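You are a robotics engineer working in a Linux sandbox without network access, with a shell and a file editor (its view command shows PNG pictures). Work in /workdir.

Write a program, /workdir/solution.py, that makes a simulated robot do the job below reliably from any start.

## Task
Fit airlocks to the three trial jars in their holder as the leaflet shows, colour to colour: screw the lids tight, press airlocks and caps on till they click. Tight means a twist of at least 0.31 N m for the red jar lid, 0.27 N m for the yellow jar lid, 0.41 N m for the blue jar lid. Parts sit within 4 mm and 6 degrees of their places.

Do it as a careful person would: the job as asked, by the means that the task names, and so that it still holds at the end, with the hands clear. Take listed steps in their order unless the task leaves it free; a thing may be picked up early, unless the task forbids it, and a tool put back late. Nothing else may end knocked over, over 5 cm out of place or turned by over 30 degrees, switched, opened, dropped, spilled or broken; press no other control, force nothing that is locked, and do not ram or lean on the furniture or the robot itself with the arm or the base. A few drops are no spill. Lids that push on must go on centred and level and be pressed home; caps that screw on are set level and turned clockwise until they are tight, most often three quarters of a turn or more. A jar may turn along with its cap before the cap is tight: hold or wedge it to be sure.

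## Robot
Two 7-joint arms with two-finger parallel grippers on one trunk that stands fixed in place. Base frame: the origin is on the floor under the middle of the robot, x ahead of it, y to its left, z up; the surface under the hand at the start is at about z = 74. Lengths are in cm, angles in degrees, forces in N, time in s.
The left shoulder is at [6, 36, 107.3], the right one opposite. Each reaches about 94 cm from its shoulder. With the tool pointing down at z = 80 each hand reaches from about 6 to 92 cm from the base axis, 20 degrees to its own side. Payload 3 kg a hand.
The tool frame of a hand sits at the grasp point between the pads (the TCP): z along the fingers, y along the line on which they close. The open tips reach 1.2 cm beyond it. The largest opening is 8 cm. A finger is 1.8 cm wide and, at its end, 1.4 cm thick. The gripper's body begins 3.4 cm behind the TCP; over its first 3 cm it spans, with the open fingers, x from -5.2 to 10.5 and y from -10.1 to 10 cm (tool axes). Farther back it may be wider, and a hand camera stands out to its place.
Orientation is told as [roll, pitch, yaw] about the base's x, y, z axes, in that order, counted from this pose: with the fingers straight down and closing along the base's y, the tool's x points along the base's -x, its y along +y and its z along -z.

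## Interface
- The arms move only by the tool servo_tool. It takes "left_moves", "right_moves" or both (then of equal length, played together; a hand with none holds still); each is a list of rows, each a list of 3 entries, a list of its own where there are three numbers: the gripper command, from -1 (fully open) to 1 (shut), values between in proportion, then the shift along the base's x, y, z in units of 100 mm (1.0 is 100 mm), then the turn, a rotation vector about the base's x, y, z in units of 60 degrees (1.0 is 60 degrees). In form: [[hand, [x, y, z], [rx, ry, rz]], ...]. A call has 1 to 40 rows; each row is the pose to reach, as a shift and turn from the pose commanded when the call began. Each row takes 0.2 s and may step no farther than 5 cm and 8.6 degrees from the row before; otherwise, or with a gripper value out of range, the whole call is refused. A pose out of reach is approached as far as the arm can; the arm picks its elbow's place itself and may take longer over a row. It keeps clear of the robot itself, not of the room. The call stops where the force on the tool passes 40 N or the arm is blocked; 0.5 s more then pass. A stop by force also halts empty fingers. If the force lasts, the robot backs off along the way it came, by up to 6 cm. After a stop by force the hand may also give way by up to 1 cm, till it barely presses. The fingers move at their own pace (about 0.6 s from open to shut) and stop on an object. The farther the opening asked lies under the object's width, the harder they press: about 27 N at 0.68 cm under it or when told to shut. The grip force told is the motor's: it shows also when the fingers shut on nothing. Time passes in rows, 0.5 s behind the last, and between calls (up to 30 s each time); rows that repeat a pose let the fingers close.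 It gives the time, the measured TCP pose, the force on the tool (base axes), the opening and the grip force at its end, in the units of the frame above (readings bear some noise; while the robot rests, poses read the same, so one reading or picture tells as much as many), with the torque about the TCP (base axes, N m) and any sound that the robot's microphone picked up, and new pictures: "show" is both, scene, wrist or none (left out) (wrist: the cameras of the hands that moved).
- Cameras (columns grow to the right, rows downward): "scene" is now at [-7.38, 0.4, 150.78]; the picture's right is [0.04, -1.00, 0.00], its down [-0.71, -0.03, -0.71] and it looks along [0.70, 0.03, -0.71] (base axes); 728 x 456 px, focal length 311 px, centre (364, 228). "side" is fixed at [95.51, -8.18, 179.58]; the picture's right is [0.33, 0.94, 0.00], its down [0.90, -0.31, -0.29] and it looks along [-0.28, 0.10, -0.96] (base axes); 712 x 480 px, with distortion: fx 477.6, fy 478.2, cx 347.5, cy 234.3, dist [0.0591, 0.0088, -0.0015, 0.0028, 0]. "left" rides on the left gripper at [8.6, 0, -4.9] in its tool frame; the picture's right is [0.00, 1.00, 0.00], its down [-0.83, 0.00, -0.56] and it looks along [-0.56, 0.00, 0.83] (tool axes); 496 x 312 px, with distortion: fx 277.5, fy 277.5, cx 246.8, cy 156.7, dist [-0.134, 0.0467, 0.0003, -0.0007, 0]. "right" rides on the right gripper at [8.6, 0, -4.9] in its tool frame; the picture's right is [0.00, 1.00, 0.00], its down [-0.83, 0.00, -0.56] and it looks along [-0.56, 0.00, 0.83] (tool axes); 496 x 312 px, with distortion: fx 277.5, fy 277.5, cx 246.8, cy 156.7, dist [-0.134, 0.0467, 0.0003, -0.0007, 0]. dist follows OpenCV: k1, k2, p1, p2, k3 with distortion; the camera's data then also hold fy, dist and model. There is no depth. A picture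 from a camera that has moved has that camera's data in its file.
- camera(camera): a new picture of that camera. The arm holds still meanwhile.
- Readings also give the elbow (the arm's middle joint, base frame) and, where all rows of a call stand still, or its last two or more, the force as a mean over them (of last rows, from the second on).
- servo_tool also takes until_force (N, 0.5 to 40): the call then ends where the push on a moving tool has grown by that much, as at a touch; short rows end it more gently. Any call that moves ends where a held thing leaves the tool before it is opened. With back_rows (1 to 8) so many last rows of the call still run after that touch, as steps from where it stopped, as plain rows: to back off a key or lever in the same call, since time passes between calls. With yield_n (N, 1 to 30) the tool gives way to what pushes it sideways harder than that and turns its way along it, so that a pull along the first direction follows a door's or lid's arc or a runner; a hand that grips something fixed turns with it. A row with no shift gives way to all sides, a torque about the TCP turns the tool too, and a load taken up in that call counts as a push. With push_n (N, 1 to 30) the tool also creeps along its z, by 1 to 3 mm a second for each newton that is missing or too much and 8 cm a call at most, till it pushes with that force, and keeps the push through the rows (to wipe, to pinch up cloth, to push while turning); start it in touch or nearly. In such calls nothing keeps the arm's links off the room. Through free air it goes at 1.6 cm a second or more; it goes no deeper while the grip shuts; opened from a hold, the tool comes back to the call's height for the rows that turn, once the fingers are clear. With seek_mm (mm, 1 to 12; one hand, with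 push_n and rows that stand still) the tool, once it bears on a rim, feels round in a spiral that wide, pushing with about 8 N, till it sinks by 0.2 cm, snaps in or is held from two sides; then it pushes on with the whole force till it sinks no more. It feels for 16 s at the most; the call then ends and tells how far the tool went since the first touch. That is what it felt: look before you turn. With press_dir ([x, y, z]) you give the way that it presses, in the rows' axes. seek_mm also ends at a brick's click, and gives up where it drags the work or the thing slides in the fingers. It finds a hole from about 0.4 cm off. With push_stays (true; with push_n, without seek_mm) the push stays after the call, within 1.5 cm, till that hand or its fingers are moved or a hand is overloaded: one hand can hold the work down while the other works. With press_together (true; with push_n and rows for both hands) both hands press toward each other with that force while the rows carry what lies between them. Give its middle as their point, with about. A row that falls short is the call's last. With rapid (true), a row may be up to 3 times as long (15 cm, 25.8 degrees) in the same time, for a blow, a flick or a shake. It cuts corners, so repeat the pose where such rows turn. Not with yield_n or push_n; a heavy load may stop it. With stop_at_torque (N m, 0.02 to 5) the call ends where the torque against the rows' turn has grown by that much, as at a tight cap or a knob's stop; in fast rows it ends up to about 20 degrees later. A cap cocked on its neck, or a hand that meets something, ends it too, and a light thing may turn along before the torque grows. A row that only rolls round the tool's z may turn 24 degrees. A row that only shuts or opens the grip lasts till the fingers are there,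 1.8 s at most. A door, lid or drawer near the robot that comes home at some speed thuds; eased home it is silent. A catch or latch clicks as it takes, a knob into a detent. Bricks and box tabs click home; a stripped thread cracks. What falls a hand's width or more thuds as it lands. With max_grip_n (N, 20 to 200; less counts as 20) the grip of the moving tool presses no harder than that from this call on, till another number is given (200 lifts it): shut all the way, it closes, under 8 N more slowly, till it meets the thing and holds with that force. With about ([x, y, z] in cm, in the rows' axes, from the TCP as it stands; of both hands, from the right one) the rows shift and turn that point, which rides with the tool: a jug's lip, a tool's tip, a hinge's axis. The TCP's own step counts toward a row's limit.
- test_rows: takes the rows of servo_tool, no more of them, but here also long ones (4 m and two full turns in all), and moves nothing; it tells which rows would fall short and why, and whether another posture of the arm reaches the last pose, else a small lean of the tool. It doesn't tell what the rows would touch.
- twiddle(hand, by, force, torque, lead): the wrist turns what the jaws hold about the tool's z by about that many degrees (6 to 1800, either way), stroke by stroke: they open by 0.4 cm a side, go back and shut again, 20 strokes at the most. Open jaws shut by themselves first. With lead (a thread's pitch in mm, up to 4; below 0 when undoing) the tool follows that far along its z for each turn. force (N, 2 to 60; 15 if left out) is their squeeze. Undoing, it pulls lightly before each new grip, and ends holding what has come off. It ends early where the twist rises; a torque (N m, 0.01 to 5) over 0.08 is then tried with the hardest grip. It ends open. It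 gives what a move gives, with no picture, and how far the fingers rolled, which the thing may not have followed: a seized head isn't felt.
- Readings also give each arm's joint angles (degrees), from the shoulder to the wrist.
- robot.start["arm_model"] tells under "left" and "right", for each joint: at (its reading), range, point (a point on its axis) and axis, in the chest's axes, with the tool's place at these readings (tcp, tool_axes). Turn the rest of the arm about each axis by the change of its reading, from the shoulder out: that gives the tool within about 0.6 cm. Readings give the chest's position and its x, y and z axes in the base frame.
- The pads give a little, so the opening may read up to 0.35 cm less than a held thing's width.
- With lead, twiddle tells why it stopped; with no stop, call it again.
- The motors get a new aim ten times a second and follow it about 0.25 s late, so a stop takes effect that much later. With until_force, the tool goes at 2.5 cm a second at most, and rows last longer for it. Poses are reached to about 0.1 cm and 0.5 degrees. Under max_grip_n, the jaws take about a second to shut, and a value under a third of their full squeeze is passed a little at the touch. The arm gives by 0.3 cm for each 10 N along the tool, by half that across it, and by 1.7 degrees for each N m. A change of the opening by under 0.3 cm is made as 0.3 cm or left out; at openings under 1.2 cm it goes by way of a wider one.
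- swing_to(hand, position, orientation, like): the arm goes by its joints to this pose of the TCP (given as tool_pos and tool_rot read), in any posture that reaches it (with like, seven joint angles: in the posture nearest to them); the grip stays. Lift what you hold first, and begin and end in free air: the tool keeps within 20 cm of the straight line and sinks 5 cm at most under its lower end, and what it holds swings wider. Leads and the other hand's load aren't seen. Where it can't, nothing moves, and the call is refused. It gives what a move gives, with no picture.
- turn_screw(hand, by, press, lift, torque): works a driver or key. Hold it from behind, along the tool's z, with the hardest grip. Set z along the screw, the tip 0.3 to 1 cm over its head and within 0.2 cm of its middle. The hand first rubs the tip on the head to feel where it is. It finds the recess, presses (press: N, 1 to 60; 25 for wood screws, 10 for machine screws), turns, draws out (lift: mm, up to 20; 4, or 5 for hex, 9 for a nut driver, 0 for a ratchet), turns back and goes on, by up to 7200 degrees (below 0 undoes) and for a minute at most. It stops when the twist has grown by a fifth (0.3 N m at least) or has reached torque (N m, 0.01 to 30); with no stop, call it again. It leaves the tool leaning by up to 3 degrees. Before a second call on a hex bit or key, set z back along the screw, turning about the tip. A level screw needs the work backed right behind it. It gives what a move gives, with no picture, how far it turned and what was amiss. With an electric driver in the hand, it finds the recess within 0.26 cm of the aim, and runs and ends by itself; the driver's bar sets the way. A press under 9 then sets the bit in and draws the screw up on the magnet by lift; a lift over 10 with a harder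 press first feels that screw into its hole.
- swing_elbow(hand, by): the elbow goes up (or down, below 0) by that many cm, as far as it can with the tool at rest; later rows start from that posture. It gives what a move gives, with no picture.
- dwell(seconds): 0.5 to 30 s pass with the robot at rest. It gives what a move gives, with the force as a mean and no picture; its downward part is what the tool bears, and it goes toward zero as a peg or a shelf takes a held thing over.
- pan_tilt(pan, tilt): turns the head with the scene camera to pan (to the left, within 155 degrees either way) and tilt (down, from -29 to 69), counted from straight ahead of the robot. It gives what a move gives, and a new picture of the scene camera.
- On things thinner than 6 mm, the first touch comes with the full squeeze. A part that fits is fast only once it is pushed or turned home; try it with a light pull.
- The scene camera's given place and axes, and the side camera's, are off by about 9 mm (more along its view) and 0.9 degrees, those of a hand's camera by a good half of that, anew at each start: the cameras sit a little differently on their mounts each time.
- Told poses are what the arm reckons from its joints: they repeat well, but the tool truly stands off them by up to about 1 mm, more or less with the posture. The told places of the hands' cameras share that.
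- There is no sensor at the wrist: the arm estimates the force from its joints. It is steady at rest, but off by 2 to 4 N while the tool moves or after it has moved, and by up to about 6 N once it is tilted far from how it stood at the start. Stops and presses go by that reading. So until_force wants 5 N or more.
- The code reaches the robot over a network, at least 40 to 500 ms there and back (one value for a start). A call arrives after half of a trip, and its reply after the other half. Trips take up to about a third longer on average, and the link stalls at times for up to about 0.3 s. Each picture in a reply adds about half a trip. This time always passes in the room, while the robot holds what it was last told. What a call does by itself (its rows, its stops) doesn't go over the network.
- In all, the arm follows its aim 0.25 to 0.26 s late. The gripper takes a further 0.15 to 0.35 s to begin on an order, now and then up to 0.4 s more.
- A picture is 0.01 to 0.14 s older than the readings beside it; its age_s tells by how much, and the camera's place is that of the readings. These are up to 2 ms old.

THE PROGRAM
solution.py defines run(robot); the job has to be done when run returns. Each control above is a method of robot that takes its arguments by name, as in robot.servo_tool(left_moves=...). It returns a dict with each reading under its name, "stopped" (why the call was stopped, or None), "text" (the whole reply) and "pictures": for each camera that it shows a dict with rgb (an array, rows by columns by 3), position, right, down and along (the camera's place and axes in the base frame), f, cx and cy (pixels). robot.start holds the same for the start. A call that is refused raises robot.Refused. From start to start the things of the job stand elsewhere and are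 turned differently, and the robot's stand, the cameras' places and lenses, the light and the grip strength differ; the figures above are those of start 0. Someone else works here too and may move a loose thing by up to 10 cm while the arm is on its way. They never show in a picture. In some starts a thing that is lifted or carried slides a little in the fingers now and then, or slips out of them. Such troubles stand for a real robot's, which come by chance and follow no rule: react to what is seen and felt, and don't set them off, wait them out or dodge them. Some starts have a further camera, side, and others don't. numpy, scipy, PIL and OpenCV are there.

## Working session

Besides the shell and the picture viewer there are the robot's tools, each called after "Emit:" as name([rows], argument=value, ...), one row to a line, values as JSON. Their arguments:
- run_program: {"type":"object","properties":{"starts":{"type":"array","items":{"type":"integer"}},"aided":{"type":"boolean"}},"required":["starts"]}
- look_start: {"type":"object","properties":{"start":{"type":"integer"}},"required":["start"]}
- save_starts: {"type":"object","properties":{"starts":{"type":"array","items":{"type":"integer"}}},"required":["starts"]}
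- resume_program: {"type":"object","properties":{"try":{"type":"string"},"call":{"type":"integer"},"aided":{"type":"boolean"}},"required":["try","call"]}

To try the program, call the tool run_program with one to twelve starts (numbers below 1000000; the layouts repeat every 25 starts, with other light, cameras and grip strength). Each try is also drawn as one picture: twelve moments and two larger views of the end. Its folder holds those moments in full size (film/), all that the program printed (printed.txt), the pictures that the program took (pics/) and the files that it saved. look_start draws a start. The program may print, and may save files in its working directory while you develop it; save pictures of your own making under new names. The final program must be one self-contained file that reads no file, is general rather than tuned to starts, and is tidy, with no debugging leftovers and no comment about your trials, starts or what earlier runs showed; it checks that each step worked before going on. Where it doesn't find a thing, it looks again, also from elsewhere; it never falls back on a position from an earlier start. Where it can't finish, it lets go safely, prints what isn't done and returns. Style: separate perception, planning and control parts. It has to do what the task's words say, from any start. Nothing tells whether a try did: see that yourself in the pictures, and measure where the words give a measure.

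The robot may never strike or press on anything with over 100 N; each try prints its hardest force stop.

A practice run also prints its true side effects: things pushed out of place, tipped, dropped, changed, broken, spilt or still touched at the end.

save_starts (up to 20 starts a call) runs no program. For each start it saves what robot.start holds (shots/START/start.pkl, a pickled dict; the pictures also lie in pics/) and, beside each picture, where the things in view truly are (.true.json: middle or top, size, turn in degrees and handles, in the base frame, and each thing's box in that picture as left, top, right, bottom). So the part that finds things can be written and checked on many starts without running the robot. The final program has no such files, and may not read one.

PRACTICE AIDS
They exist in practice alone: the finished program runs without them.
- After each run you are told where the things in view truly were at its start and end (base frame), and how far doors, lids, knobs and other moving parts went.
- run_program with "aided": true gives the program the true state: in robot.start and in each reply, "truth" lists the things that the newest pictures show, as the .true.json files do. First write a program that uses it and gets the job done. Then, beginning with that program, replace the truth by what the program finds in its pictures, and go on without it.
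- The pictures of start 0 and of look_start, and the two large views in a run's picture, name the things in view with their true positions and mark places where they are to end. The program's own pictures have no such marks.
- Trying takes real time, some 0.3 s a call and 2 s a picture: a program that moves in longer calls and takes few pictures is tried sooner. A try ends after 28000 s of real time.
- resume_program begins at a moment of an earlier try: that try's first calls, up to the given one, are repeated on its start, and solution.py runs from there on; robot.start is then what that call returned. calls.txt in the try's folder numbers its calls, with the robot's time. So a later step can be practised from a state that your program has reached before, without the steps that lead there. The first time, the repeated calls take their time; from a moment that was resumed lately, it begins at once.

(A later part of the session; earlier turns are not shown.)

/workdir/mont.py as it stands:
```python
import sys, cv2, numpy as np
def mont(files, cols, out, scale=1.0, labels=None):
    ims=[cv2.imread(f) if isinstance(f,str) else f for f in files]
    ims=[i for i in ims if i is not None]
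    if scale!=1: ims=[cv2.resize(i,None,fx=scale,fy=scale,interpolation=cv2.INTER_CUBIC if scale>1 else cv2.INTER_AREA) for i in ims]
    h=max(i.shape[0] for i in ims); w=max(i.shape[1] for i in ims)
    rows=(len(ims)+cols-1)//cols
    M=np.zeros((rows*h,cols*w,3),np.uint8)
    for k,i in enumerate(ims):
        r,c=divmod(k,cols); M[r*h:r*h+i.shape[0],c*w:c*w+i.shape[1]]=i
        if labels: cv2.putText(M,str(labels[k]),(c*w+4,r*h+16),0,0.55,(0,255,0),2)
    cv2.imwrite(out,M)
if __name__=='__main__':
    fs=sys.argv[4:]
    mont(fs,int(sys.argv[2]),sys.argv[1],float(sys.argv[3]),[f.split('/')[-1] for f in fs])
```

```bash
cd /workdir; cat > tr.py <<'E'
import json,os
def truth(i):
    T={}
    for c in ['side','scene','left','right']:
        f=f'shots/{i}/pics/000_{c}.true.json'
        if os.path.exists(f):
            for t in json.load(open(f))['things']:
                T[(t['name'],tuple(t['centre']))]=t
    return [T[k] for k in sorted(T)]
E
python3 - <<'E'
from tr import *
from collections import defaultdict
D=defaultdict(list)
for i in range(25):
    for t in truth(i):
        D[t['name']].append((i,t))
print([i for i in range(25) if os.path.exists(f'shots/{i}/pics/000_side.png')])
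for n in D:
    print(n, D[n][0][1].get('size'))
    print('   '+' | '.join(f"{i}: {t['centre'][0]:.0f},{t['centre'][1]:.0f},{t['centre'][2]} y{t.get('yaw',0):.0f} t{t.get('tilt')}" for i,t in D[n]))
E
```

```text
[0, 1, 2, 3, 4, 5, 6, 7, 8, 9, 10, 11, 12, 13, 14, 15, 16, 17, 18, 19, 20, 21, 22, 23, 24]
blue airlock [3.3, 3.3, 7.8]
   0: 83,5,76.3 y15 t61 | 1: 84,15,75.9 y-27 t80 | 2: 82,-8,76.6 y-7 t105 | 3: 80,-11,75.6 y0 t90 | 4: 70,-15,76.6 y-104 t90 | 5: 76,-21,76.6 y-179 t90 | 6: 80,-15,76.6 y-82 t90 | 7: 75,5,76.6 y-156 t90 | 8: 74,-14,76.6 y168 t90 | 9: 77,-17,76.6 y68 t90 | 10: 78,-9,76.5 y-13 t83 | 11: 72,-18,76.7 y77 t90 | 12: 73,-28,79.3 y-90 t0 | 13: 84,-26,75.6 y-1 t90 | 14: 75,-18,76.6 y-17 t90 | 15: 79,4,76.6 y-175 t90 | 16: 72,-9,76.6 y-156 t90 | 17: 80,-19,75.6 y-5 t90 | 18: 70,-13,76.7 y1 t90 | 19: 80,-4,75.9 y22 t81 | 20: 66,-17,76.7 y-178 t90 | 21: 86,1,76.6 y-52 t90 | 22: 73,-14,76.6 y23 t90 | 23: 78,-17,76.6 y-72 t90 | 24: 73,-24,76.6 y11 t90
blue airlock cap [3.9, 3.9, 1.2]
   0: 50,-3,74.6 y40 t0 | 1: 63,-15,75.6 y83 t0 | 2: 61,-18,75.6 y97 t0 | 3: 50,1,75.1 y-12 t18 | 4: 46,-4,74.6 y-128 t0 | 5: 61,-44,74.6 y139 t0 | 6: 50,-7,74.6 y149 t0 | 7: 44,-2,74.6 y169 t0 | 8: 56,-22,75.6 y54 t0 | 9: 54,-43,74.6 y-179 t0 | 10: 57,-27,75.6 y-115 t0 | 11: 43,-14,74.6 y98 t0 | 12: 56,-48,74.6 y-100 t0 | 13: 68,-48,74.6 y96 t0 | 14: 68,-32,75.6 y110 t0 | 15: 50,-4,74.6 y125 t0 | 16: 59,-32,75.6 y140 t0 | 17: 60,-25,75.6 y-179 t0 | 18: 59,-28,75.4 y106 t27 | 19: 43,-7,74.6 y173 t0 | 20: 62,-36,74.6 y89 t0 | 21: 64,-37,74.6 y-172 t0 | 22: 64,-34,75.3 y-113 t22 | 23: 60,-38,75.5 y127 t31 | 24: 59,-32,75.6 y-71 t0
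blue jar lid [5.5, 5.5, 1.9]
   0: 56,35,75.9 y12 t22 | 1: 57,39,75.9 y174 t0 | 2: 57,32,75.9 y-44 t0 | 3: 52,34,75.9 y-49 t0 | 4: 55,28,75.9 y98 t0 | 5: 48,24,75.4 y-137 t11 | 6: 57,31,75.9 y-45 t0 | 7: 52,40,75.7 y170 t17 | 8: 48,30,75.0 y-28 t0 | 9: 58,33,75.0 y153 t0 | 10: 53,37,75.9 y114 t0 | 11: 52,29,75.8 y57 t18 | 12: 49,19,75.6 y83 t14 | 13: 60,24,75.9 y-1 t0 | 14: 53,29,75.5 y-47 t11 | 15: 57,34,75.8 y-100 t19 | 16: 55,24,75.9 y-75 t0 | 17: 51,32,75.9 y16 t21 | 18: 60,43,75.4 y-91 t11 | 19: 54,36,75.9 y-14 t0 | 20: 56,26,75.9 y-90 t0 | 21: 62,29,75.9 y-47 t0 | 22: 62,35,75.9 y-106 t0 | 23: 56,24,75.9 y107 t0 | 24: 48,21,75.0 y-104 t0
blue trial jar [5.6, 5.6, 10.8]
   0: 78,26,80.4 y-90 t0 | 1: 78,31,80.4 y-90 t0 | 2: 76,10,80.4 y-146 t0 | 3: 72,23,80.4 y-33 t0 | 4: 75,21,80.4 y-23 t0 | 5: 75,15,80.4 y-93 t0 | 6: 80,21,80.4 y-3 t0 | 7: 72,26,80.4 y-90 t0 | 8: 72,21,80.4 y-90 t0 | 9: 72,16,80.4 y-90 t0 | 10: 72,22,80.4 y132 t0 | 11: 73,12,80.4 y140 t0 | 12: 70,11,80.4 y20 t0 | 13: 80,10,80.4 y7 t0 | 14: 78,21,80.4 y-90 t0 | 15: 78,21,80.4 y-90 t0 | 16: 72,16,80.4 y-90 t0 | 17: 73,22,80.4 y110 t0 | 18: 76,8,80.4 y60 t0 | 19: 75,26,80.4 y-89 t0 | 20: 77,21,80.4 y172 t0 | 21: 82,19,80.4 y-177 t0 | 22: 80,19,80.4 y-3 t0 | 23: 78,5,80.4 y75 t0 | 24: 72,11,80.4 y-90 t0
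jar holder [29.0, 10.4, 3.6]
   0: 64,6,76.8 y-90 t0 | 2: 64,1,76.8 y-90 t0 | 3: 59,6,76.8 y-90 t0 | 4: 59,1,76.8 y-90 t0 | 5: 59,-4,76.8 y-90 t0 | 6: 64,1,76.8 y-90 t0 | 7: 59,6,76.8 y-90 t0 | 8: 59,1,76.8 y-90 t0 | 9: 59,-4,76.8 y-90 t0 | 11: 59,-4,76.8 y-90 t0 | 12: 59,-9,76.8 y-90 t0 | 13: 64,-9,76.8 y-90 t0 | 14: 64,1,76.8 y-90 t0 | 15: 64,1,76.8 y-90 t0 | 16: 59,-4,76.8 y-90 t0 | 17: 59,1,76.8 y-90 t0 | 19: 59,6,76.8 y-90 t0 | 20: 59,1,76.8 y-90 t0 | 21: 69,1,76.8 y-90 t0 | 22: 64,1,76.8 y-90 t0 | 23: 64,-4,76.8 y-90 t0 | 24: 59,-9,76.8 y-90 t0
red airlock [3.3, 3.3, 7.8]
   0: 78,-19,79.3 y-90 t0 | 1: 92,-18,75.7 y178 t90 | 2: 74,-24,76.7 y-178 t90 | 3: 76,-20,76.6 y164 t90 | 4: 73,-24,79.3 y-90 t0 | 5: 66,-33,76.6 y-93 t90 | 6: 69,-28,76.6 y-115 t90 | 7: 73,-19,79.3 y-90 t0 | 8: 76,-24,76.6 y99 t90 | 9: 73,-29,79.3 y-90 t0 | 10: 69,-20,76.6 y-168 t90 | 11: 81,-28,75.6 y94 t90 | 12: 73,-34,79.3 y-90 t0 | 13: 78,-34,79.3 y-90 t0 | 14: 74,-24,76.6 y-179 t90 | 15: 82,-23,76.6 y132 t90 | 16: 73,-29,79.3 y-90 t0 | 17: 80,-26,75.6 y-12 t90 | 18: 79,-18,75.7 y5 t90 | 19: 77,-19,76.6 y-118 t90 | 20: 69,-24,78.2 y-139 t41 | 21: 83,-24,79.3 y-90 t0 | 22: 83,-22,77.3 y-98 t59 | 23: 78,-29,79.3 y-90 t0 | 24: 81,-40,75.6 y-1 t90
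red airlock cap [3.9, 3.9, 1.2]
   0: 76,-9,75.6 y15 t0 | 1: 70,-8,75.6 y-107 t0 | 2: 75,-10,75.6 y118 t0 | 3: 74,-4,75.6 y-87 t0 | 4: 76,-4,75.6 y120 t0 | 5: 77,-12,75.6 y8 t0 | 6: 76,-4,75.6 y-2 t0 | 7: 69,4,75.6 y11 t0 | 8: 68,-18,75.6 y-11 t0 | 9: 72,7,75.6 y-104 t0 | 10: 70,-3,75.6 y135 t0 | 11: 69,-10,75.6 y-166 t0 | 12: 76,-18,75.6 y59 t0 | 13: 73,-18,75.6 y-55 t0 | 14: 74,15,75.6 y-97 t0 | 15: 76,-11,75.6 y-131 t0 | 16: 76,0,75.6 y-87 t0 | 17: 63,-19,75.6 y-65 t0 | 18: 70,-6,75.6 y-118 t0 | 19: 68,1,75.6 y-179 t0 | 20: 74,-12,75.6 y-115 t0 | 21: 82,-7,75.6 y-90 t0 | 22: 69,-19,75.6 y4 t0 | 23: 78,-12,75.6 y-90 t0 | 24: 71,-14,75.6 y76 t0
red jar lid [5.5, 5.5, 1.9]
   0: 68,38,75.9 y-17 t0 | 1: 67,45,75.9 y-114 t21 | 2: 67,31,75.9 y66 t0 | 3: 64,35,75.9 y-90 t0 | 4: 64,30,75.9 y-90 t0 | 5: 64,29,75.9 y-11 t0 | 6: 67,32,75.9 y-53 t0 | 7: 62,39,75.9 y-99 t0 | 8: 62,35,75.9 y-11 t0 | 9: 64,25,75.9 y-90 t0 | 10: 63,41,75.7 y93 t17 | 11: 64,25,75.9 y-90 t0 | 12: 62,26,75.8 y-144 t20 | 13: 68,20,75.9 y-90 t0 | 14: 68,34,75.9 y-178 t0 | 15: 67,34,75.9 y161 t0 | 16: 64,26,75.9 y39 t0 | 17: 62,36,75.8 y-150 t19 | 18: 64,35,75.9 y-90 t0 | 19: 63,37,75.9 y-30 t0 | 20: 63,34,75.9 y-134 t0 | 21: 73,34,75.9 y149 t0 | 22: 70,29,75.9 y-101 t0 | 23: 67,25,75.9 y-88 t0 | 24: 64,20,75.9 y-90 t0
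red trial jar [5.6, 5.6, 10.8]
   0: 74,16,80.4 y172 t0 | 1: 74,22,80.4 y-114 t0 | 2: 75,2,80.4 y-97 t0 | 3: 71,7,80.4 y-139 t0 | 4: 72,5,80.4 y-1 t0 | 5: 76,1,80.4 y25 t0 | 6: 78,6,80.4 y102 t0 | 7: 74,14,80.4 y-104 t0 | 8: 72,12,80.4 y-90 t0 | 9: 74,-4,80.4 y140 t0 | 10: 71,13,80.4 y96 t0 | 11: 73,-1,80.4 y-51 t0 | 12: 72,2,80.4 y-90 t0 | 13: 78,-4,80.4 y162 t0 | 14: 78,3,80.4 y-139 t0 | 15: 75,13,80.4 y37 t0 | 16: 72,7,80.4 y-90 t0 | 17: 71,9,80.4 y-106 t0 | 18: 72,17,80.4 y-90 t0 | 19: 72,17,80.4 y-90 t0 | 20: 75,4,80.4 y-20 t0 | 21: 82,12,80.4 y-90 t0 | 22: 80,8,80.4 y-168 t0 | 23: 78,-4,80.4 y-102 t0 | 24: 72,2,80.4 y-90 t0
white float [2.1, 2.1, 3.3]
   0: 72,-23,76.6 y26 t0 | 0: 77,-31,75.1 y2 t90 | 0: 84,-11,75.1 y-92 t90 | 1: 69,-25,75.0 y-178 t90 | 1: 71,-17,76.6 y119 t0 | 1: 75,13,76.6 y106 t0 | 2: 70,-24,76.6 y-90 t0 | 2: 83,-19,75.6 y-134 t0 | 2: 83,-34,75.0 y-128 t90 | 3: 67,-8,76.6 y139 t0 | 3: 68,-25,76.6 y-157 t0 | 3: 68,-17,76.6 y39 t0 | 4: 65,-35,75.0 y176 t90 | 4: 68,-9,76.6 y12 t0 | 4: 68,-23,76.6 y121 t0 | 5: 63,-37,76.0 y-46 t90 | 5: 64,-29,76.0 y44 t90 | 5: 69,-2,76.6 y-78 t0 | 6: 70,-22,76.6 y117 t0 | 6: 74,-14,76.6 y112 t0 | 6: 85,-23,75.0 y-95 t90 | 7: 64,-19,76.6 y-90 t0 | 7: 67,-23,76.6 y127 t0 | 7: 79,-11,75.1 y-83 t90 | 8: 64,-30,76.6 y-90 t0 | 8: 73,4,76.6 y-168 t0 | 8: 74,-35,75.0 y-4 t90 | 9: 66,-22,76.6 y16 t0 | 9: 66,-28,76.6 y-90 t0 | 9: 66,-37,76.6 y80 t0 | 10: 64,-19,76.6 y-90 t0 | 10: 79,5,75.0 y87 t90 | 10: 80,-18,75.1 y88 t90 | 11: 64,-33,76.6 y127 t0 | 11: 64,-29,76.6 y-90 t0 | 11: 64,-23,76.6 y-90 t0 | 12: 64,-34,76.6 y-90 t0 | 12: 69,-21,76.6 y41 t0 | 12: 79,-32,75.0 y-89 t90 | 13: 73,-31,76.6 y24 t0 | 13: 78,-12,76.6 y134 t0 | 13: 84,-41,75.0 y93 t90 | 14: 73,-32,76.6 y27 t0 | 14: 73,-11,76.6 y75 t0 | 14: 84,-24,75.0 y87 t90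 | 15: 72,-32,76.6 y122 t0 | 15: 73,-21,76.6 y-141 t0 | 15: 84,-12,75.0 y91 t90 | 16: 66,-36,76.6 y-62 t0 | 16: 68,-27,76.6 y-160 t0 | 16: 71,-20,76.6 y114 t0 | 17: 64,-24,76.6 y-90 t0 | 17: 65,-37,75.0 y178 t90 | 17: 72,-15,76.6 y-90 t0 | 18: 64,-25,76.6 y-90 t0 | 18: 64,-19,76.6 y-90 t0 | 18: 69,1,76.6 y-112 t0 | 19: 68,-24,76.6 y-29 t0 | 19: 68,-17,76.6 y64 t0 | 19: 72,9,76.6 y143 t0 | 20: 66,-32,76.6 y-107 t0 | 20: 79,-29,75.0 y-89 t90 | 20: 79,-21,75.0 y90 t90 | 21: 74,-24,76.6 y-90 t0 | 21: 77,-28,76.6 y-29 t0 | 21: 82,-14,76.6 y-149 t0 | 22: 72,-25,76.6 y-98 t0 | 22: 73,-33,76.6 y138 t0 | 22: 79,-0,76.6 y164 t0 | 23: 71,-28,76.6 y-43 t0 | 23: 71,-35,76.6 y123 t0 | 23: 73,-16,76.6 y-29 t0 | 24: 65,-35,76.6 y4 t0 | 24: 76,-10,76.6 y-113 t0 | 24: 79,-31,75.0 y-86 t90
yellow airlock [3.3, 3.3, 7.8]
   0: 94,-26,75.7 y-5 t90 | 1: 77,-31,75.7 y88 t90 | 2: 81,-25,76.6 y166 t90 | 3: 77,-35,75.7 y80 t90 | 4: 73,-39,75.7 y-90 t90 | 5: 84,-46,75.7 y-48 t90 | 6: 92,-34,75.7 y174 t90 | 7: 76,-24,76.6 y-168 t90 | 8: 69,-31,76.6 y88 t90 | 9: 71,-45,75.7 y81 t90 | 10: 73,-25,79.3 y-90 t0 | 11: 94,-24,76.0 y-68 t90 | 12: 73,-40,79.3 y-90 t0 | 13: 76,-52,75.7 y81 t90 | 14: 93,-31,75.7 y-13 t90 | 15: 78,-30,79.3 y-90 t0 | 16: 73,-35,79.3 y-90 t0 | 17: 68,-27,76.7 y-173 t90 | 18: 69,-26,76.6 y-148 t91 | 19: 73,-36,75.7 y83 t90 | 20: 66,-24,76.6 y4 t90 | 21: 83,-30,79.3 y-90 t0 | 22: 78,-30,79.3 y-90 t0 | 23: 78,-35,79.3 y-90 t0 | 24: 70,-41,76.6 y-88 t90
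yellow airlock cap [3.9, 3.9, 1.2]
   0: 63,-12,75.6 y103 t0 | 1: 52,4,74.6 y162 t0 | 2: 67,-40,74.6 y101 t0 | 3: 55,-29,75.3 y-107 t23 | 4: 61,-23,75.6 y-28 t0 | 5: 52,-40,74.6 y-18 t0 | 6: 65,-36,74.6 y-47 t0 | 7: 62,-13,75.6 y-130 t0 | 8: 48,-7,74.6 y-163 t0 | 9: 44,-16,74.6 y-133 t0 | 10: 48,-7,74.6 y-154 t0 | 11: 60,-35,75.6 y174 t0 | 12: 50,-16,75.3 y80 t25 | 13: 64,-36,75.6 y-25 t0 | 14: 62,-21,75.6 y83 t0 | 15: 65,-19,75.6 y159 t0 | 16: 56,-43,74.6 y166 t0 | 17: 42,-39,74.6 y-100 t0 | 18: 46,1,74.6 y5 t0 | 19: 60,-24,75.6 y-16 t0 | 20: 57,-29,75.6 y-39 t0 | 21: 55,-11,74.6 y-2 t0 | 22: 62,-19,75.6 y65 t0 | 23: 55,-17,75.2 y-90 t21 | 24: 45,-20,74.6 y34 t0
yellow jar lid [5.5, 5.5, 1.9]
   0: 68,26,75.9 y-90 t0 | 1: 68,31,75.9 y-90 t0 | 2: 70,21,75.9 y99 t0 | 3: 64,26,75.9 y-90 t0 | 4: 64,21,75.9 y-90 t0 | 5: 66,17,75.9 y24 t0 | 6: 68,21,75.9 y-90 t0 | 7: 64,26,75.9 y-90 t0 | 8: 64,21,75.9 y-90 t0 | 9: 64,16,75.9 y-90 t0 | 10: 64,26,75.9 y-90 t0 | 11: 64,16,75.9 y-90 t0 | 12: 73,-8,75.9 y-58 t0 | 13: 68,11,75.9 y-90 t0 | 14: 68,21,75.9 y-90 t0 | 15: 68,21,75.9 y-90 t0 | 16: 64,16,75.9 y-90 t0 | 17: 64,21,75.9 y-90 t0 | 18: 69,26,75.9 y-59 t0 | 19: 64,26,75.9 y-90 t0 | 20: 67,20,75.9 y-96 t0 | 21: 74,21,75.9 y-90 t0 | 22: 68,21,75.9 y-90 t0 | 23: 68,16,75.9 y-90 t0 | 24: 70,-6,75.9 y-68 t0
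yellow trial jar [5.6, 5.6, 10.8]
   0: 91,33,76.7 y-91 t90 | 1: 92,43,76.8 y90 t90 | 2: 87,31,79.4 y114 t0 | 3: 86,39,76.8 y-86 t90 | 4: 73,45,76.8 y-5 t90 | 5: 81,27,79.4 y14 t0 | 6: 77,43,76.8 y-2 t90 | 7: 80,37,79.4 y-36 t0 | 8: 75,46,76.8 y-23 t90 | 9: 76,34,79.4 y101 t0 | 10: 75,49,76.8 y5 t90 | 11: 76,29,80.4 y-106 t0 | 12: 86,23,76.8 y94 t90 | 13: 85,24,79.4 y-140 t0 | 14: 78,45,76.8 y1 t90 | 15: 80,44,76.8 y174 t90 | 16: 80,40,76.8 y176 t90 | 17: 76,34,80.4 y65 t0 | 18: 79,42,79.4 y32 t0 | 19: 81,35,79.4 y27 t0 | 20: 80,31,79.4 y-30 t0 | 21: 90,31,79.4 y-83 t0 | 22: 80,38,79.4 y-125 t0 | 23: 78,28,80.4 y90 t0 | 24: 77,34,76.7 y0 t90
straining cloth None
   1: 67,-40,76.0 y0 tNone | 10: 62,-45,76.0 y0 tNone | 18: 62,-45,76.0 y0 tNone
```

View /workdir/v/scene9.png

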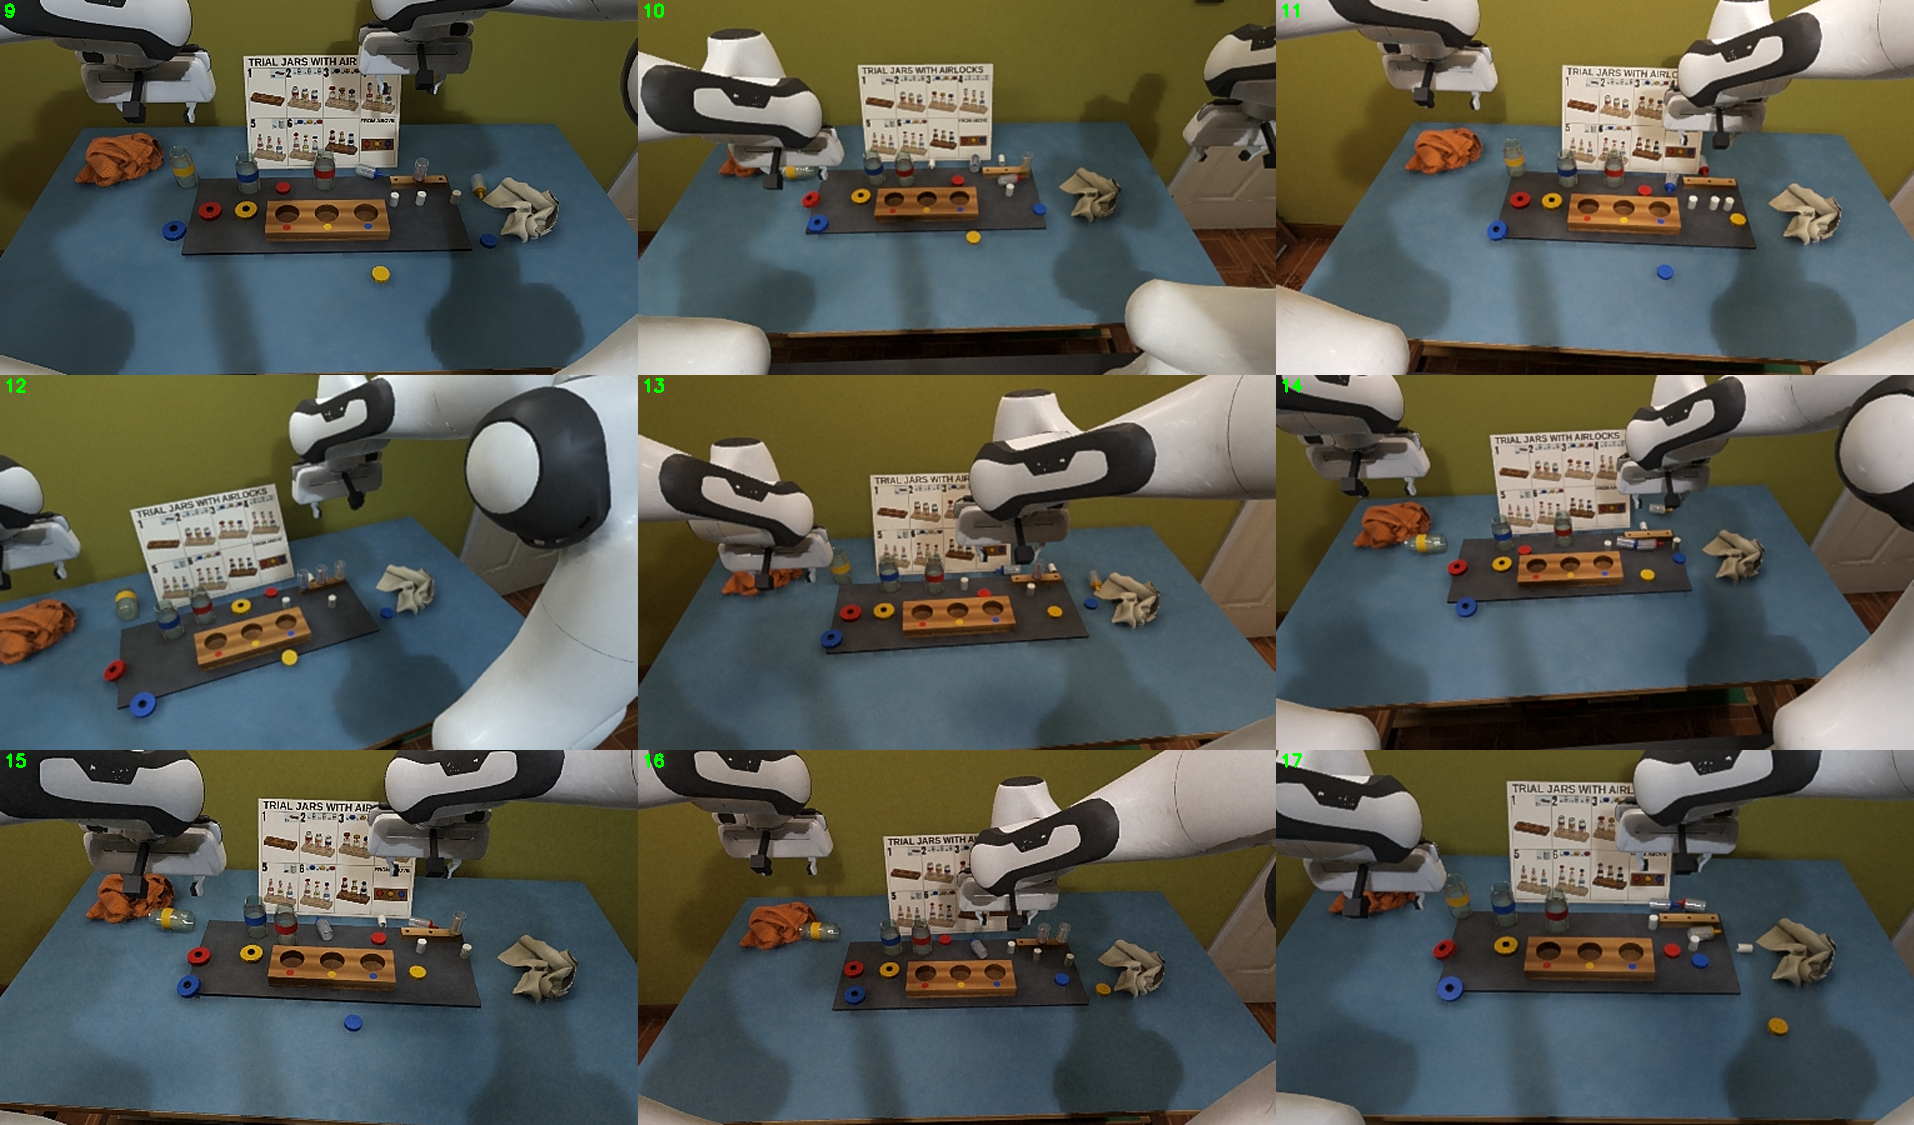

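View /workdir/v/scene18.png

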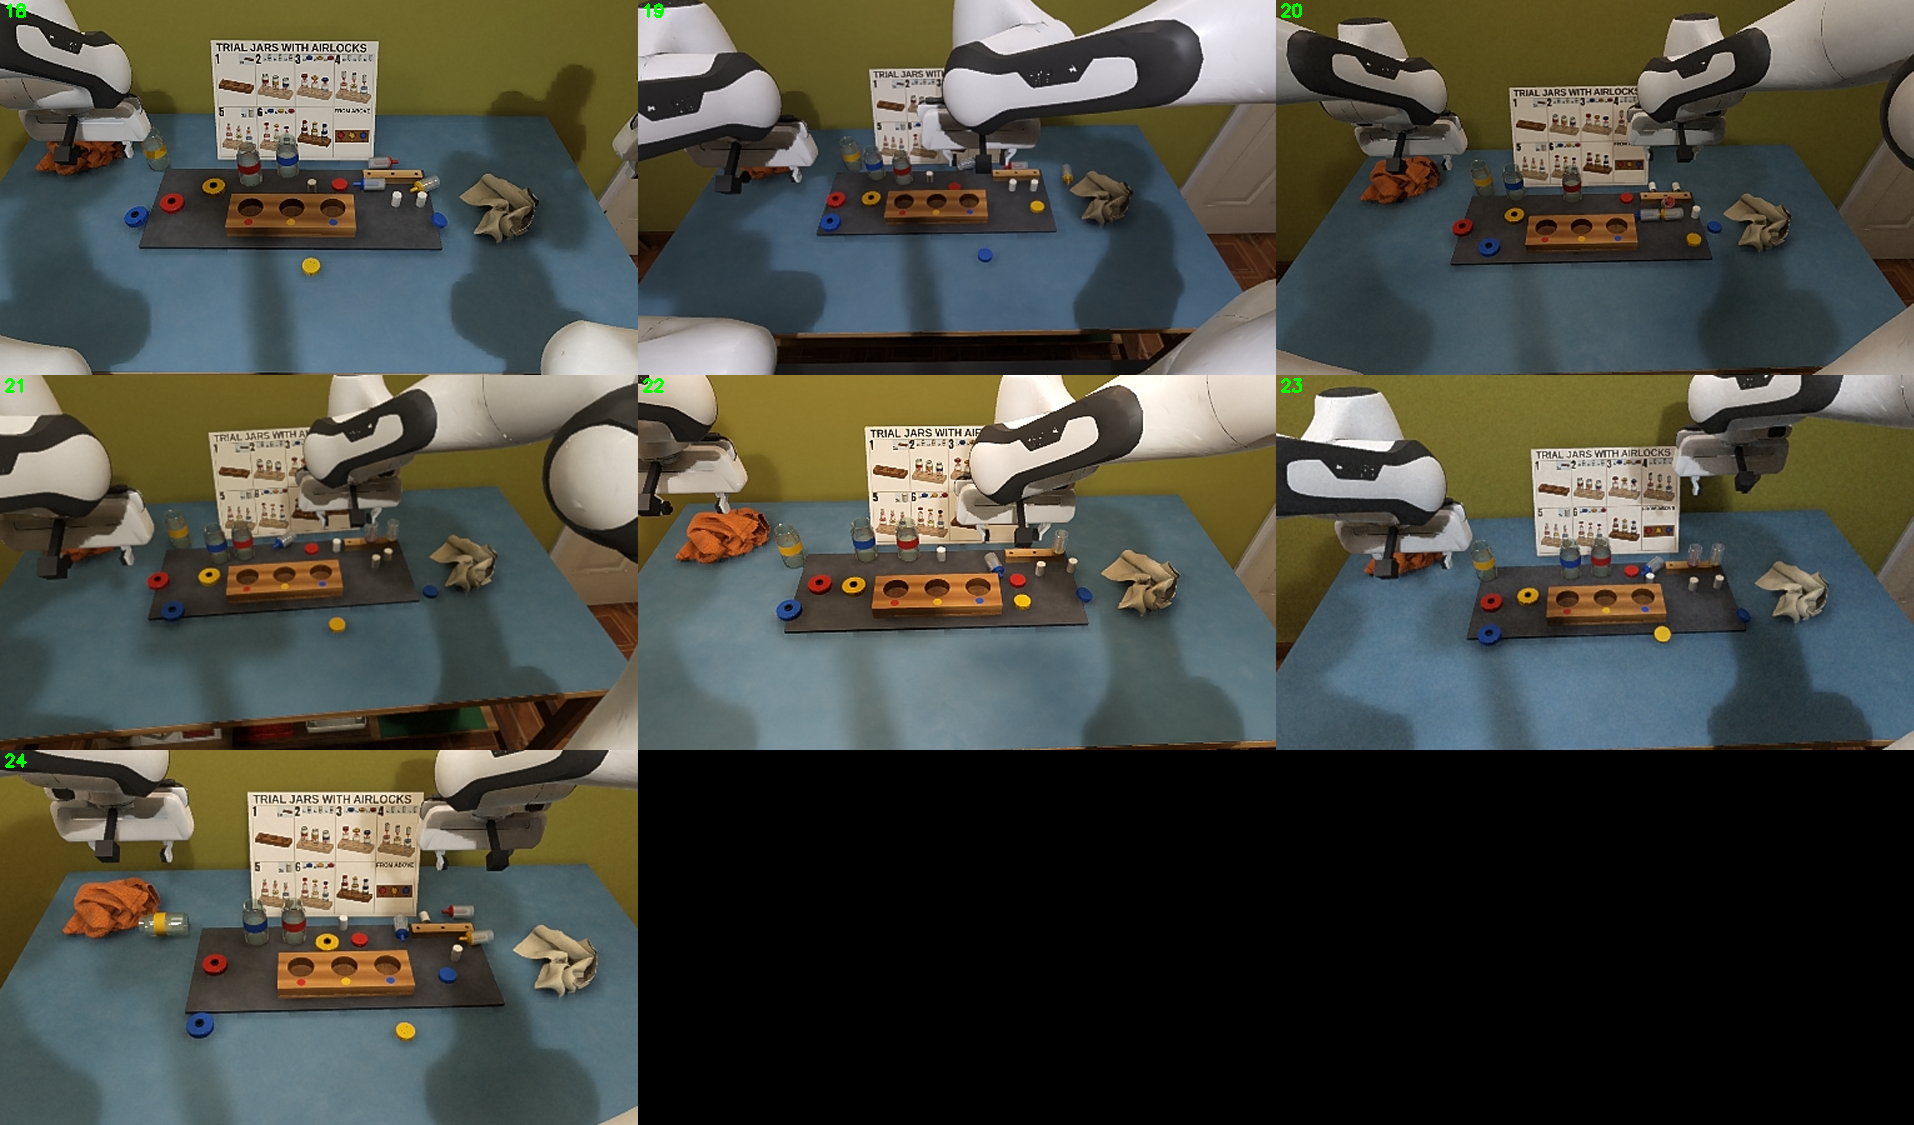

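```bash
cd /workdir; cat > lib0.py <<'E'
import numpy as np, cv2, pickle
from scipy.spatial.transform import Rotation as Rot
R0=np.diag([-1.,1.,-1.])
def rotm(rpy): return Rot.from_euler('xyz',rpy,degrees=True).as_matrix()@R0
def rpy(R): return Rot.from_matrix(R@R0).as_euler('xyz',degrees=True)
class Arm:
    def __init__(s,robot,side):
        s.r=robot; s.side=side; s.g=-1; s.upd(robot.start); s.cp=s.p.copy(); s.cR=s.R.copy()
    def upd(s,o):
        s.o=o; k=s.side+'_'
        s.p=np.array(o[k+'tool_pos'],float); s.R=rotm(o[k+'tool_rot']); s.w=o[k+'grip_width']; s.f=np.array(o[k+'wrist_force']); s.q=o[k+'joint angles']; s.m=np.array(o[k+'moment'])
    def rows(s,p,R,g,step=4.5,ang=8,hold=0):
        d=np.array(p,float)-s.cp; rv=Rot.from_matrix(R@s.cR.T).as_rotvec(degrees=True)
        n=int(max(1,np.ceil(np.linalg.norm(d)/step),np.ceil(np.linalg.norm(rv)/ang)))
        return [[g,list(d*t/10),list(rv*t/60)] for t in list(np.arange(1,n+1)/n)+[1]*hold]
    def go(s,p=None,R=None,g=None,step=4.5,ang=8,hold=0,**kw):
        if p is None: p=s.cp
        if R is None: R=s.cR
        if g is not None: s.g=g
        rows=s.rows(p,R,s.g,step,ang,hold)
        o=s.r.servo_tool(**{s.side+'_moves':rows},**kw)
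        s.upd(o)
        if o['stopped'] or np.linalg.norm(s.p-p)>1.0 or 'push_n' in kw:
            s.cp=s.p.copy(); s.cR=s.R.copy()
        else: s.cp=np.array(p,float); s.cR=R
        print(s.side,'t',o['time_s'],'->',np.round(p,2),np.round(rpy(R),1),'at',s.p,np.round(rpy(s.R),1),'w',s.w,'f',s.f,'m',s.m,'q',s.q,o['stopped'])
        return o
    def open(s,w,**kw): return s.go(g=1-w/4,**kw)
def save(name,pic):
    cv2.imwrite(name+'.png',pic['rgb'][:,:,::-1])
E
cat > ex1.py <<'E'
def run(robot):
    L=Arm(robot,'left'); R=Arm(robot,'right')
    o=R.go([62,6,104],rotm([0,-35,0]),show='wrist')
    print(o['text']); print(o.keys())
    for y in (14,6,-2):
        for z in (102,94):
            o=R.go([77,y,z+3],rotm([0,-35,0]),show='wrist')
    o=R.go([66,6,100],rotm([0,0,0]),show='wrist')
    o=R.go([60,6,88],rotm([0,0,0]),show='wrist')
    o=R.go([72,-18,92],rotm([0,0,0]),show='wrist')
    o=R.go([73,-22,88],rotm([0,0,0]),show='wrist')
    o=R.go([86,-22,92],rotm([0,30,0]),show='wrist')
    o=L.go([70,24,94],rotm([0,0,0]),show='wrist')
    o=L.go([66,32,84],rotm([0,0,0]),show='wrist')
    o=L.go([86,33,88],rotm([0,0,0]),show='wrist')
E
cat lib0.py ex1.py > solution.py
```

```text
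(no output)
```

Emit:
run_program(starts=[0], aided=true)

```text
start 0: the program ran to its end; ended at 31 s after 15 calls; force stops 0; side effects: none; picture: runs/003_start0/film.png
truly, at the start (base frame, cm): red trial jar middle [73.8, 16.3, 80.4], turned 172.0 degrees; white float middle [84.0, -11.3, 75.1], turned -92.0 degrees; yellow trial jar middle [90.6, 33.3, 76.7], turned -91.0 degrees; white float middle [76.7, -30.6, 75.1], turned 2.0 degrees; blue trial jar middle [77.5, 26.0, 80.4], turned -90.0 degrees; white float middle [72.1, -22.7, 76.6], turned 26.0 degrees; red jar lid middle [68.5, 37.9, 75.9], turned -17.0 degrees; red airlock middle [78.0, -19.0, 79.3], turned -90.0 degrees; red airlock cap middle [75.7, -9.3, 75.6], turned 15.0 degrees; yellow jar lid middle [68.5, 26.0, 75.9], turned -90.0 degrees; yellow airlock middle [94.2, -26.4, 75.7], turned -5.0 degrees; yellow airlock cap middle [62.8, -12.4, 75.6], turned 103.0 degrees; blue jar lid middle [55.6, 34.6, 75.9], turned 12.0 degrees; blue airlock middle [83.0, 5.1, 76.3], turned 15.0 degrees; blue airlock cap middle [50.5, -2.9, 74.6], turned 40.0 degrees; jar holder middle [64.0, 6.0, 76.8], turned -90.0 degrees
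truly, at the end (base frame, cm): red trial jar middle [73.8, 16.3, 80.4], turned 172.0 degrees; white float middle [84.0, -11.3, 75.1], turned -92.0 degrees; yellow trial jar middle [90.6, 33.3, 76.7], turned -91.0 degrees; white float middle [76.7, -30.6, 75.1], turned 2.0 degrees; blue trial jar middle [83.8, 25.1, 79.6], turned -95.0 degrees; white float middle [72.1, -22.7, 76.6], turned 26.0 degrees; red jar lid middle [68.5, 37.9, 75.9], turned -17.0 degrees; red airlock middle [78.0, -19.0, 79.3], turned -90.0 degrees; red airlock cap middle [75.7, -9.3, 75.6], turned 15.0 degrees; yellow jar lid middle [68.5, 26.0, 75.9], turned -90.0 degrees; yellow airlock middle [94.2, -26.4, 75.7], turned -5.0 degrees; yellow airlock cap middle [62.8, -12.4, 75.6], turned 103.0 degrees; blue jar lid middle [55.6, 34.6, 75.9], turned 12.0 degrees; blue airlock middle [83.5, 4.1, 76.1], turned -33.0 degrees; blue airlock cap middle [50.5, -2.9, 74.6], turned 40.0 degrees; airlock leaflet middle [96.2, 6.0, 87.3], turned -91.0 degrees
 77  14 105] [  0. -35.   0.] at [ 77.03  13.99 105.  ] [  0.  -34.8   0.1] w 7.99 f [-0.5  1.7  0.1] m [-0.12  0.01 -0.06] q [35.6, 53.9, 5.6, 48.9, -32.0, 52.6, 51.9] None
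right t 5.5 -> [77 14 97] [  0. -35.   0.] at [77.01 14.01 97.01] [  0.1 -35.    0.1] w 7.99 f [-0.3  1.6 -0.3] m [-0.09  0.   -0.1 ] q [36.0, 57.0, 3.4, 54.6, -34.0, 44.3, 56.7] None
right t 7.1 -> [ 77   6 105] [  0. -35.   0.] at [ 76.91   6.02 104.93] [  0.1 -34.9   0.1] w 7.99 f [ 0.5  1.7 -0.2] m [-0.03 -0.06 -0.03] q [29.6, 39.4, 4.6, 74.1, -32.7, 40.4, 52.5] None
right t 8.6 -> [77  6 97] [  0. -35.   0.] at [76.94  6.02 97.03] [  0.1 -35.    0. ] w 7.99 f [-0.9  2.7  0.8] m [-0.15 -0.12 -0.14] q [31.0, 44.5, 1.6, 76.6, -35.7, 33.2, 57.6] None
right t 10.9 -> [ 77  -2 105] [  0. -35.   0.] at [ 77.02  -1.93 105.02] [  0.1 -34.9   0. ] w 7.99 f [0.2 1.8 0.1] m [-0.04  0.07 -0.05] q [23.8, 31.2, 3.8, 87.9, -31.9, 33.0, 49.2] None
right t 13.1 -> [77 -2 97] [  0. -35.   0.] at [77.06 -2.02 96.95] [  0.1 -34.9   0. ] w 7.99 f [-1.4  2.2  0.4] m [-0.25 -0.25 -0.01] q [25.8, 37.0, 0.2, 90.1, -36.0, 25.2, 55.0] None
right t 15.3 -> [ 66   6 100] [0. 0. 0.] at [65.98  6.   99.99] [ 0.1 -0.2  0.1] w 7.99 f [-0.6  1.2  0.2] m [ 0.   -0.12  0.  ] q [23.3, 38.2, 16.4, 74.8, -10.8, 68.3, 40.3] None
right t 16.9 -> [60  6 88] [0. 0. 0.] at [60.06  5.93 88.06] [ 0.  -0.1  0. ] w 7.99 f [1.1 1.5 0. ] m [-0.32  0.12  0.04] q [22.9, 37.6, 17.4, 94.9, -14.0, 49.5, 46.0] None
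right t 19.4 -> [ 72 -18  92] [0. 0. 0.] at [ 72.07 -18.01  91.98] [0.1 0.1 0.2] w 7.99 f [-0.4  1.9  0.2] m [-0.12 -0.21  0.06] q [3.6, 33.8, 13.8, 94.1, -9.3, 53.3, 20.5] None
right t 20.8 -> [ 73 -22  88] [0. 0. 0.] at [ 72.96 -22.04  88.03] [0.1 0.  0.1] w 7.99 f [-0.9  1.8  0.1] m [-0.2  -0.2   0.05] q [1.1, 37.0, 12.4, 94.9, -9.7, 49.2, 17.3] None
right t 23.0 -> [ 86 -22  92] [ 0. 30.  0.] at [ 79.56 -22.01  89.98] [-0.  15.1 -0.1] w 7.99 f [-0.5  0.6 -0.9] m [ 0.21 -0.09  0.11] q [7.4, 74.8, 11.8, 21.0, -8.3, 99.4, 11.9] None
left t 25.7 -> [70 24 94] [0. 0. 0.] at [70.03 23.94 94.1 ] [0. 0. 0.] w 7.99 f [-0.5 -0.7 -0.7] m [ 0.13 -0.18 -0.02] q [7.7, 25.8, 3.3, 102.7, -1.9, 51.6, 11.9] None
left t 28.1 -> [66 32 84] [0. 0. 0.] at [66.02 31.92 84.02] [0. 0. 0.] w 7.99 f [-1.1 -1.  -1.4] m [ 0.03 -0.24  0.04] q [2.3, 28.5, 1.6, 115.9, -1.3, 35.6, 4.8] None
left t 30.3 -> [86 33 88] [0. 0. 0.] at [85.95 32.96 88.09] [0.  0.1 0. ] w 7.99 f [-0.1 -1.2  0.7] m [0.1  0.03 0.02] q [1.7, 65.5, 1.1, 42.5, -1.1, 72.0, 2.6] None
```

```bash
cd /workdir; d=runs/003_start0; ls $d $d/pics; head -50 $d/printed.txt | cut -c1-400; cat $d/calls.txt | cut -c1-200|head -5; python3 mont.py v/a.png 3 1.3 $(ls $d/pics/*right.png | sed -n 2,8p)
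```

```text
runs/003_start0:
calls.txt
film
film.png
pics
printed.txt
solution.py

runs/003_start0/pics:
000_left.json
000_left.png
000_right.json
000_right.png
000_scene.json
000_scene.png
000_side.json
000_side.png
001_right.json
001_right.png
002_right.json
002_right.png
003_right.json
003_right.png
005_right.json
005_right.png
006_right.json
006_right.png
007_right.json
007_right.png
009_right.json
009_right.png
010_right.json
010_right.png
011_right.json
011_right.png
013_right.json
013_right.png
014_right.json
014_right.png
015_right.json
015_right.png
017_left.json
017_left.png
018_left.json
018_left.png
020_left.json
020_left.png
right t 1.8 -> [ 62   6 104] [  0. -35.   0.] at [ 61.97   5.98 103.99] [  0.  -34.7  -0.1] w 7.99 f [-0.6  1.1  0.6] m [-0.11 -0.14  0.07] q [35.9, 18.0, 3.4, 107.4, -42.5, 33.8, 70.7] None
time_s: 1.8
left_tool_pos: [58.26, 34.98, 101.88]
left_tool_rot: [0.0, 0.0, 0.0]
left_wrist_force: [-0.1, -1.0, -0.5]
left_moment: [0.08, -0.05, 0.04]
left_grip_width: 7.99
left_grip_force: 0.1
left_joint angles: [1.4, -0.8, -0.3, 127.7, 0.0, 53.1, 1.2]
left_elbow: [13.79, 35.91, 139.0]
right_tool_pos: [61.97, 5.98, 103.99]
right_tool_rot: [0.0, -34.7, -0.1]
right_wrist_force: [-0.6, 1.1, 0.6]
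right_moment: [-0.11, -0.14, 0.07]
right_grip_width: 7.99
right_grip_force: 0.0
right_joint angles: [35.9, 18.0, 3.4, 107.4, -42.5, 33.8, 70.7]
right_elbow: [20.0, -25.29, 134.81]
right joints allow a turn about the tool's z of: [50.0, -290.0]
chest position: [-0.01, -0.01, 107.29]
chest axes: [[1.0, 0.0, 0.0001], [0.0, 1.0, 0.0002], [-0.0001, -0.0002, 1.0]]
head pan, tilt: [2.6, 45.1]
dict_keys(['stopped', 'text', 'time_s', 'left_tool_pos', 'left_tool_rot', 'left_wrist_force', 'left_moment', 'left_grip_width', 'left_grip_force', 'left_joint angles', 'left_elbow', 'right_tool_pos', 'right_tool_rot', 'right_wrist_force', 'right_moment', 'right_grip_width', 'right_grip_force', 'right_joint angles', 'right_elbow', "right joints allow a turn about the tool's z of", 'chest position',
right t 3.9 -> [ 77  14 105] [  0. -35.   0.] at [ 77.03  13.99 105.  ] [  0.  -34.8   0.1] w 7.99 f [-0.5  1.7  0.1] m [-0.12  0.01 -0.06] q [35.6, 53.9, 5.6, 48.9, -32.0, 52.6, 51.9] None
right t 5.5 -> [77 14 97] [  0. -35.   0.] at [77.01 14.01 97.01] [  0.1 -35.    0.1] w 7.99 f [-0.3  1.6 -0.3] m [-0.09  0.   -0.1 ] q [36.0, 57.0, 3.4, 54.6, -34.0, 44.3, 56.7] None
right t 7.1 -> [ 77   6 105] [  0. -35.   0.] at [ 76.91   6.02 104.93] [  0.1 -34.9   0.1] w 7.99 f [ 0.5  1.7 -0.2] m [-0.03 -0.06 -0.03] q [29.6, 39.4, 4.6, 74.1, -32.7, 40.4, 52.5] None
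right t 8.6 -> [77  6 97] [  0. -35.   0.] at [76.94  6.02 97.03] [  0.1 -35.    0. ] w 7.99 f [-0.9  2.7  0.8] m [-0.15 -0.12 -0.14] q [31.0, 44.5, 1.6, 76.6, -35.7, 33.2, 57.6] None
right t 10.9 -> [ 77  -2 105] [  0. -35.   0.] at [ 77.02  -1.93 105.02] [  0.1 -34.9   0. ] w 7.99 f [0.2 1.8 0.1] m [-0.04  0.07 -0.05] q [23.8, 31.2, 3.8, 87.9, -31.9, 33.0, 49.2] None
right t 13.1 -> [77 -2 97] [  0. -35.   0.] at [77.06 -2.02 96.95] [  0.1 -34.9   0. ] w 7.99 f [-1.4  2.2  0.4] m [-0.25 -0.25 -0.01] q [25.8, 37.0, 0.2, 90.1, -36.0, 25.2, 55.0] None
right t 15.3 -> [ 66   6 100] [0. 0. 0.] at [65.98  6.   99.99] [ 0.1 -0.2  0.1] w 7.99 f [-0.6  1.2  0.2] m [ 0.   -0.12  0.  ] q [23.3, 38.2, 16.4, 74.8, -10.8, 68.3, 40.3] None
right t 16.9 -> [60  6 88] [0. 0. 0.] at [60.06  5.93 88.06] [ 0.  -0.1  0. ] w 7.99 f [1.1 1.5 0. ] m [-0.32  0.12  0.04] q [22.9, 37.6, 17.4, 94.9, -14.0, 49.5, 46.0] None
right t 19.4 -> [ 72 -18  92] [0. 0. 0.] at [ 72.07 -18.01  91.98] [0.1 0.1 0.2] w 7.99 f [-0.4  1.9  0.2] m [-0.12 -0.21  0.06] q [3.6, 33.8, 13.8, 94.1, -9.3, 53.3, 20.5] None
right t 20.8 -> [ 73 -22  88] [0. 0. 0.] at [ 72.96 -22.04  88.03] [0.1 0.  0.1] w 7.99 f [-0.9  1.8  0.1] m [-0.2  -0.2   0.05] q [1.1, 37.0, 12.4, 94.9, -9.7, 49.2, 17.3] None
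right t 23.0 -> [ 86 -22  92] [ 0. 30.  0.] at [ 79.56 -22.01  89.98] [-0.  15.1 -0.1] w 7.99 f [-0.5  0.6 -0.9] m [ 0.21 -0.09  0.11] q [7.4, 74.8, 11.8, 21.0, -8.3, 99.4, 11.9] None
left t 25.7 -> [70 24 94] [0. 0. 0.] at [70.03 23.94 94.1 ] [0. 0. 0.] w 7.99 f [-0.5 -0.7 -0.7] m [ 0.13 -0.18 -0.02] q [7.7, 25.8, 3.3, 102.7, -1.9, 51.6, 11.9] None
left t 28.1 -> [66 32 84] [0. 0. 0.] at [66.02 31.92 84.02] [0. 0. 0.] w 7.99 f [-1.1 -1.  -1.4] m [ 0.03 -0.24  0.04] q [2.3, 28.5, 1.6, 115.9, -1.3, 35.6, 4.8] None
left t 30.3 -> [86 33 88] [0. 0. 0.] at [85.95 32.96 88.09] [0.  0.1 0. ] w 7.99 f [-0.1 -1.2  0.7] m [0.1  0.03 0.02] q [1.7, 65.5, 1.1, 42.5, -1.1, 72.0, 2.6] None
1 1.8 s servo_tool
2 3.9 s servo_tool
3 5.5 s servo_tool
4 7.1 s servo_tool
5 8.6 s servo_tool
```

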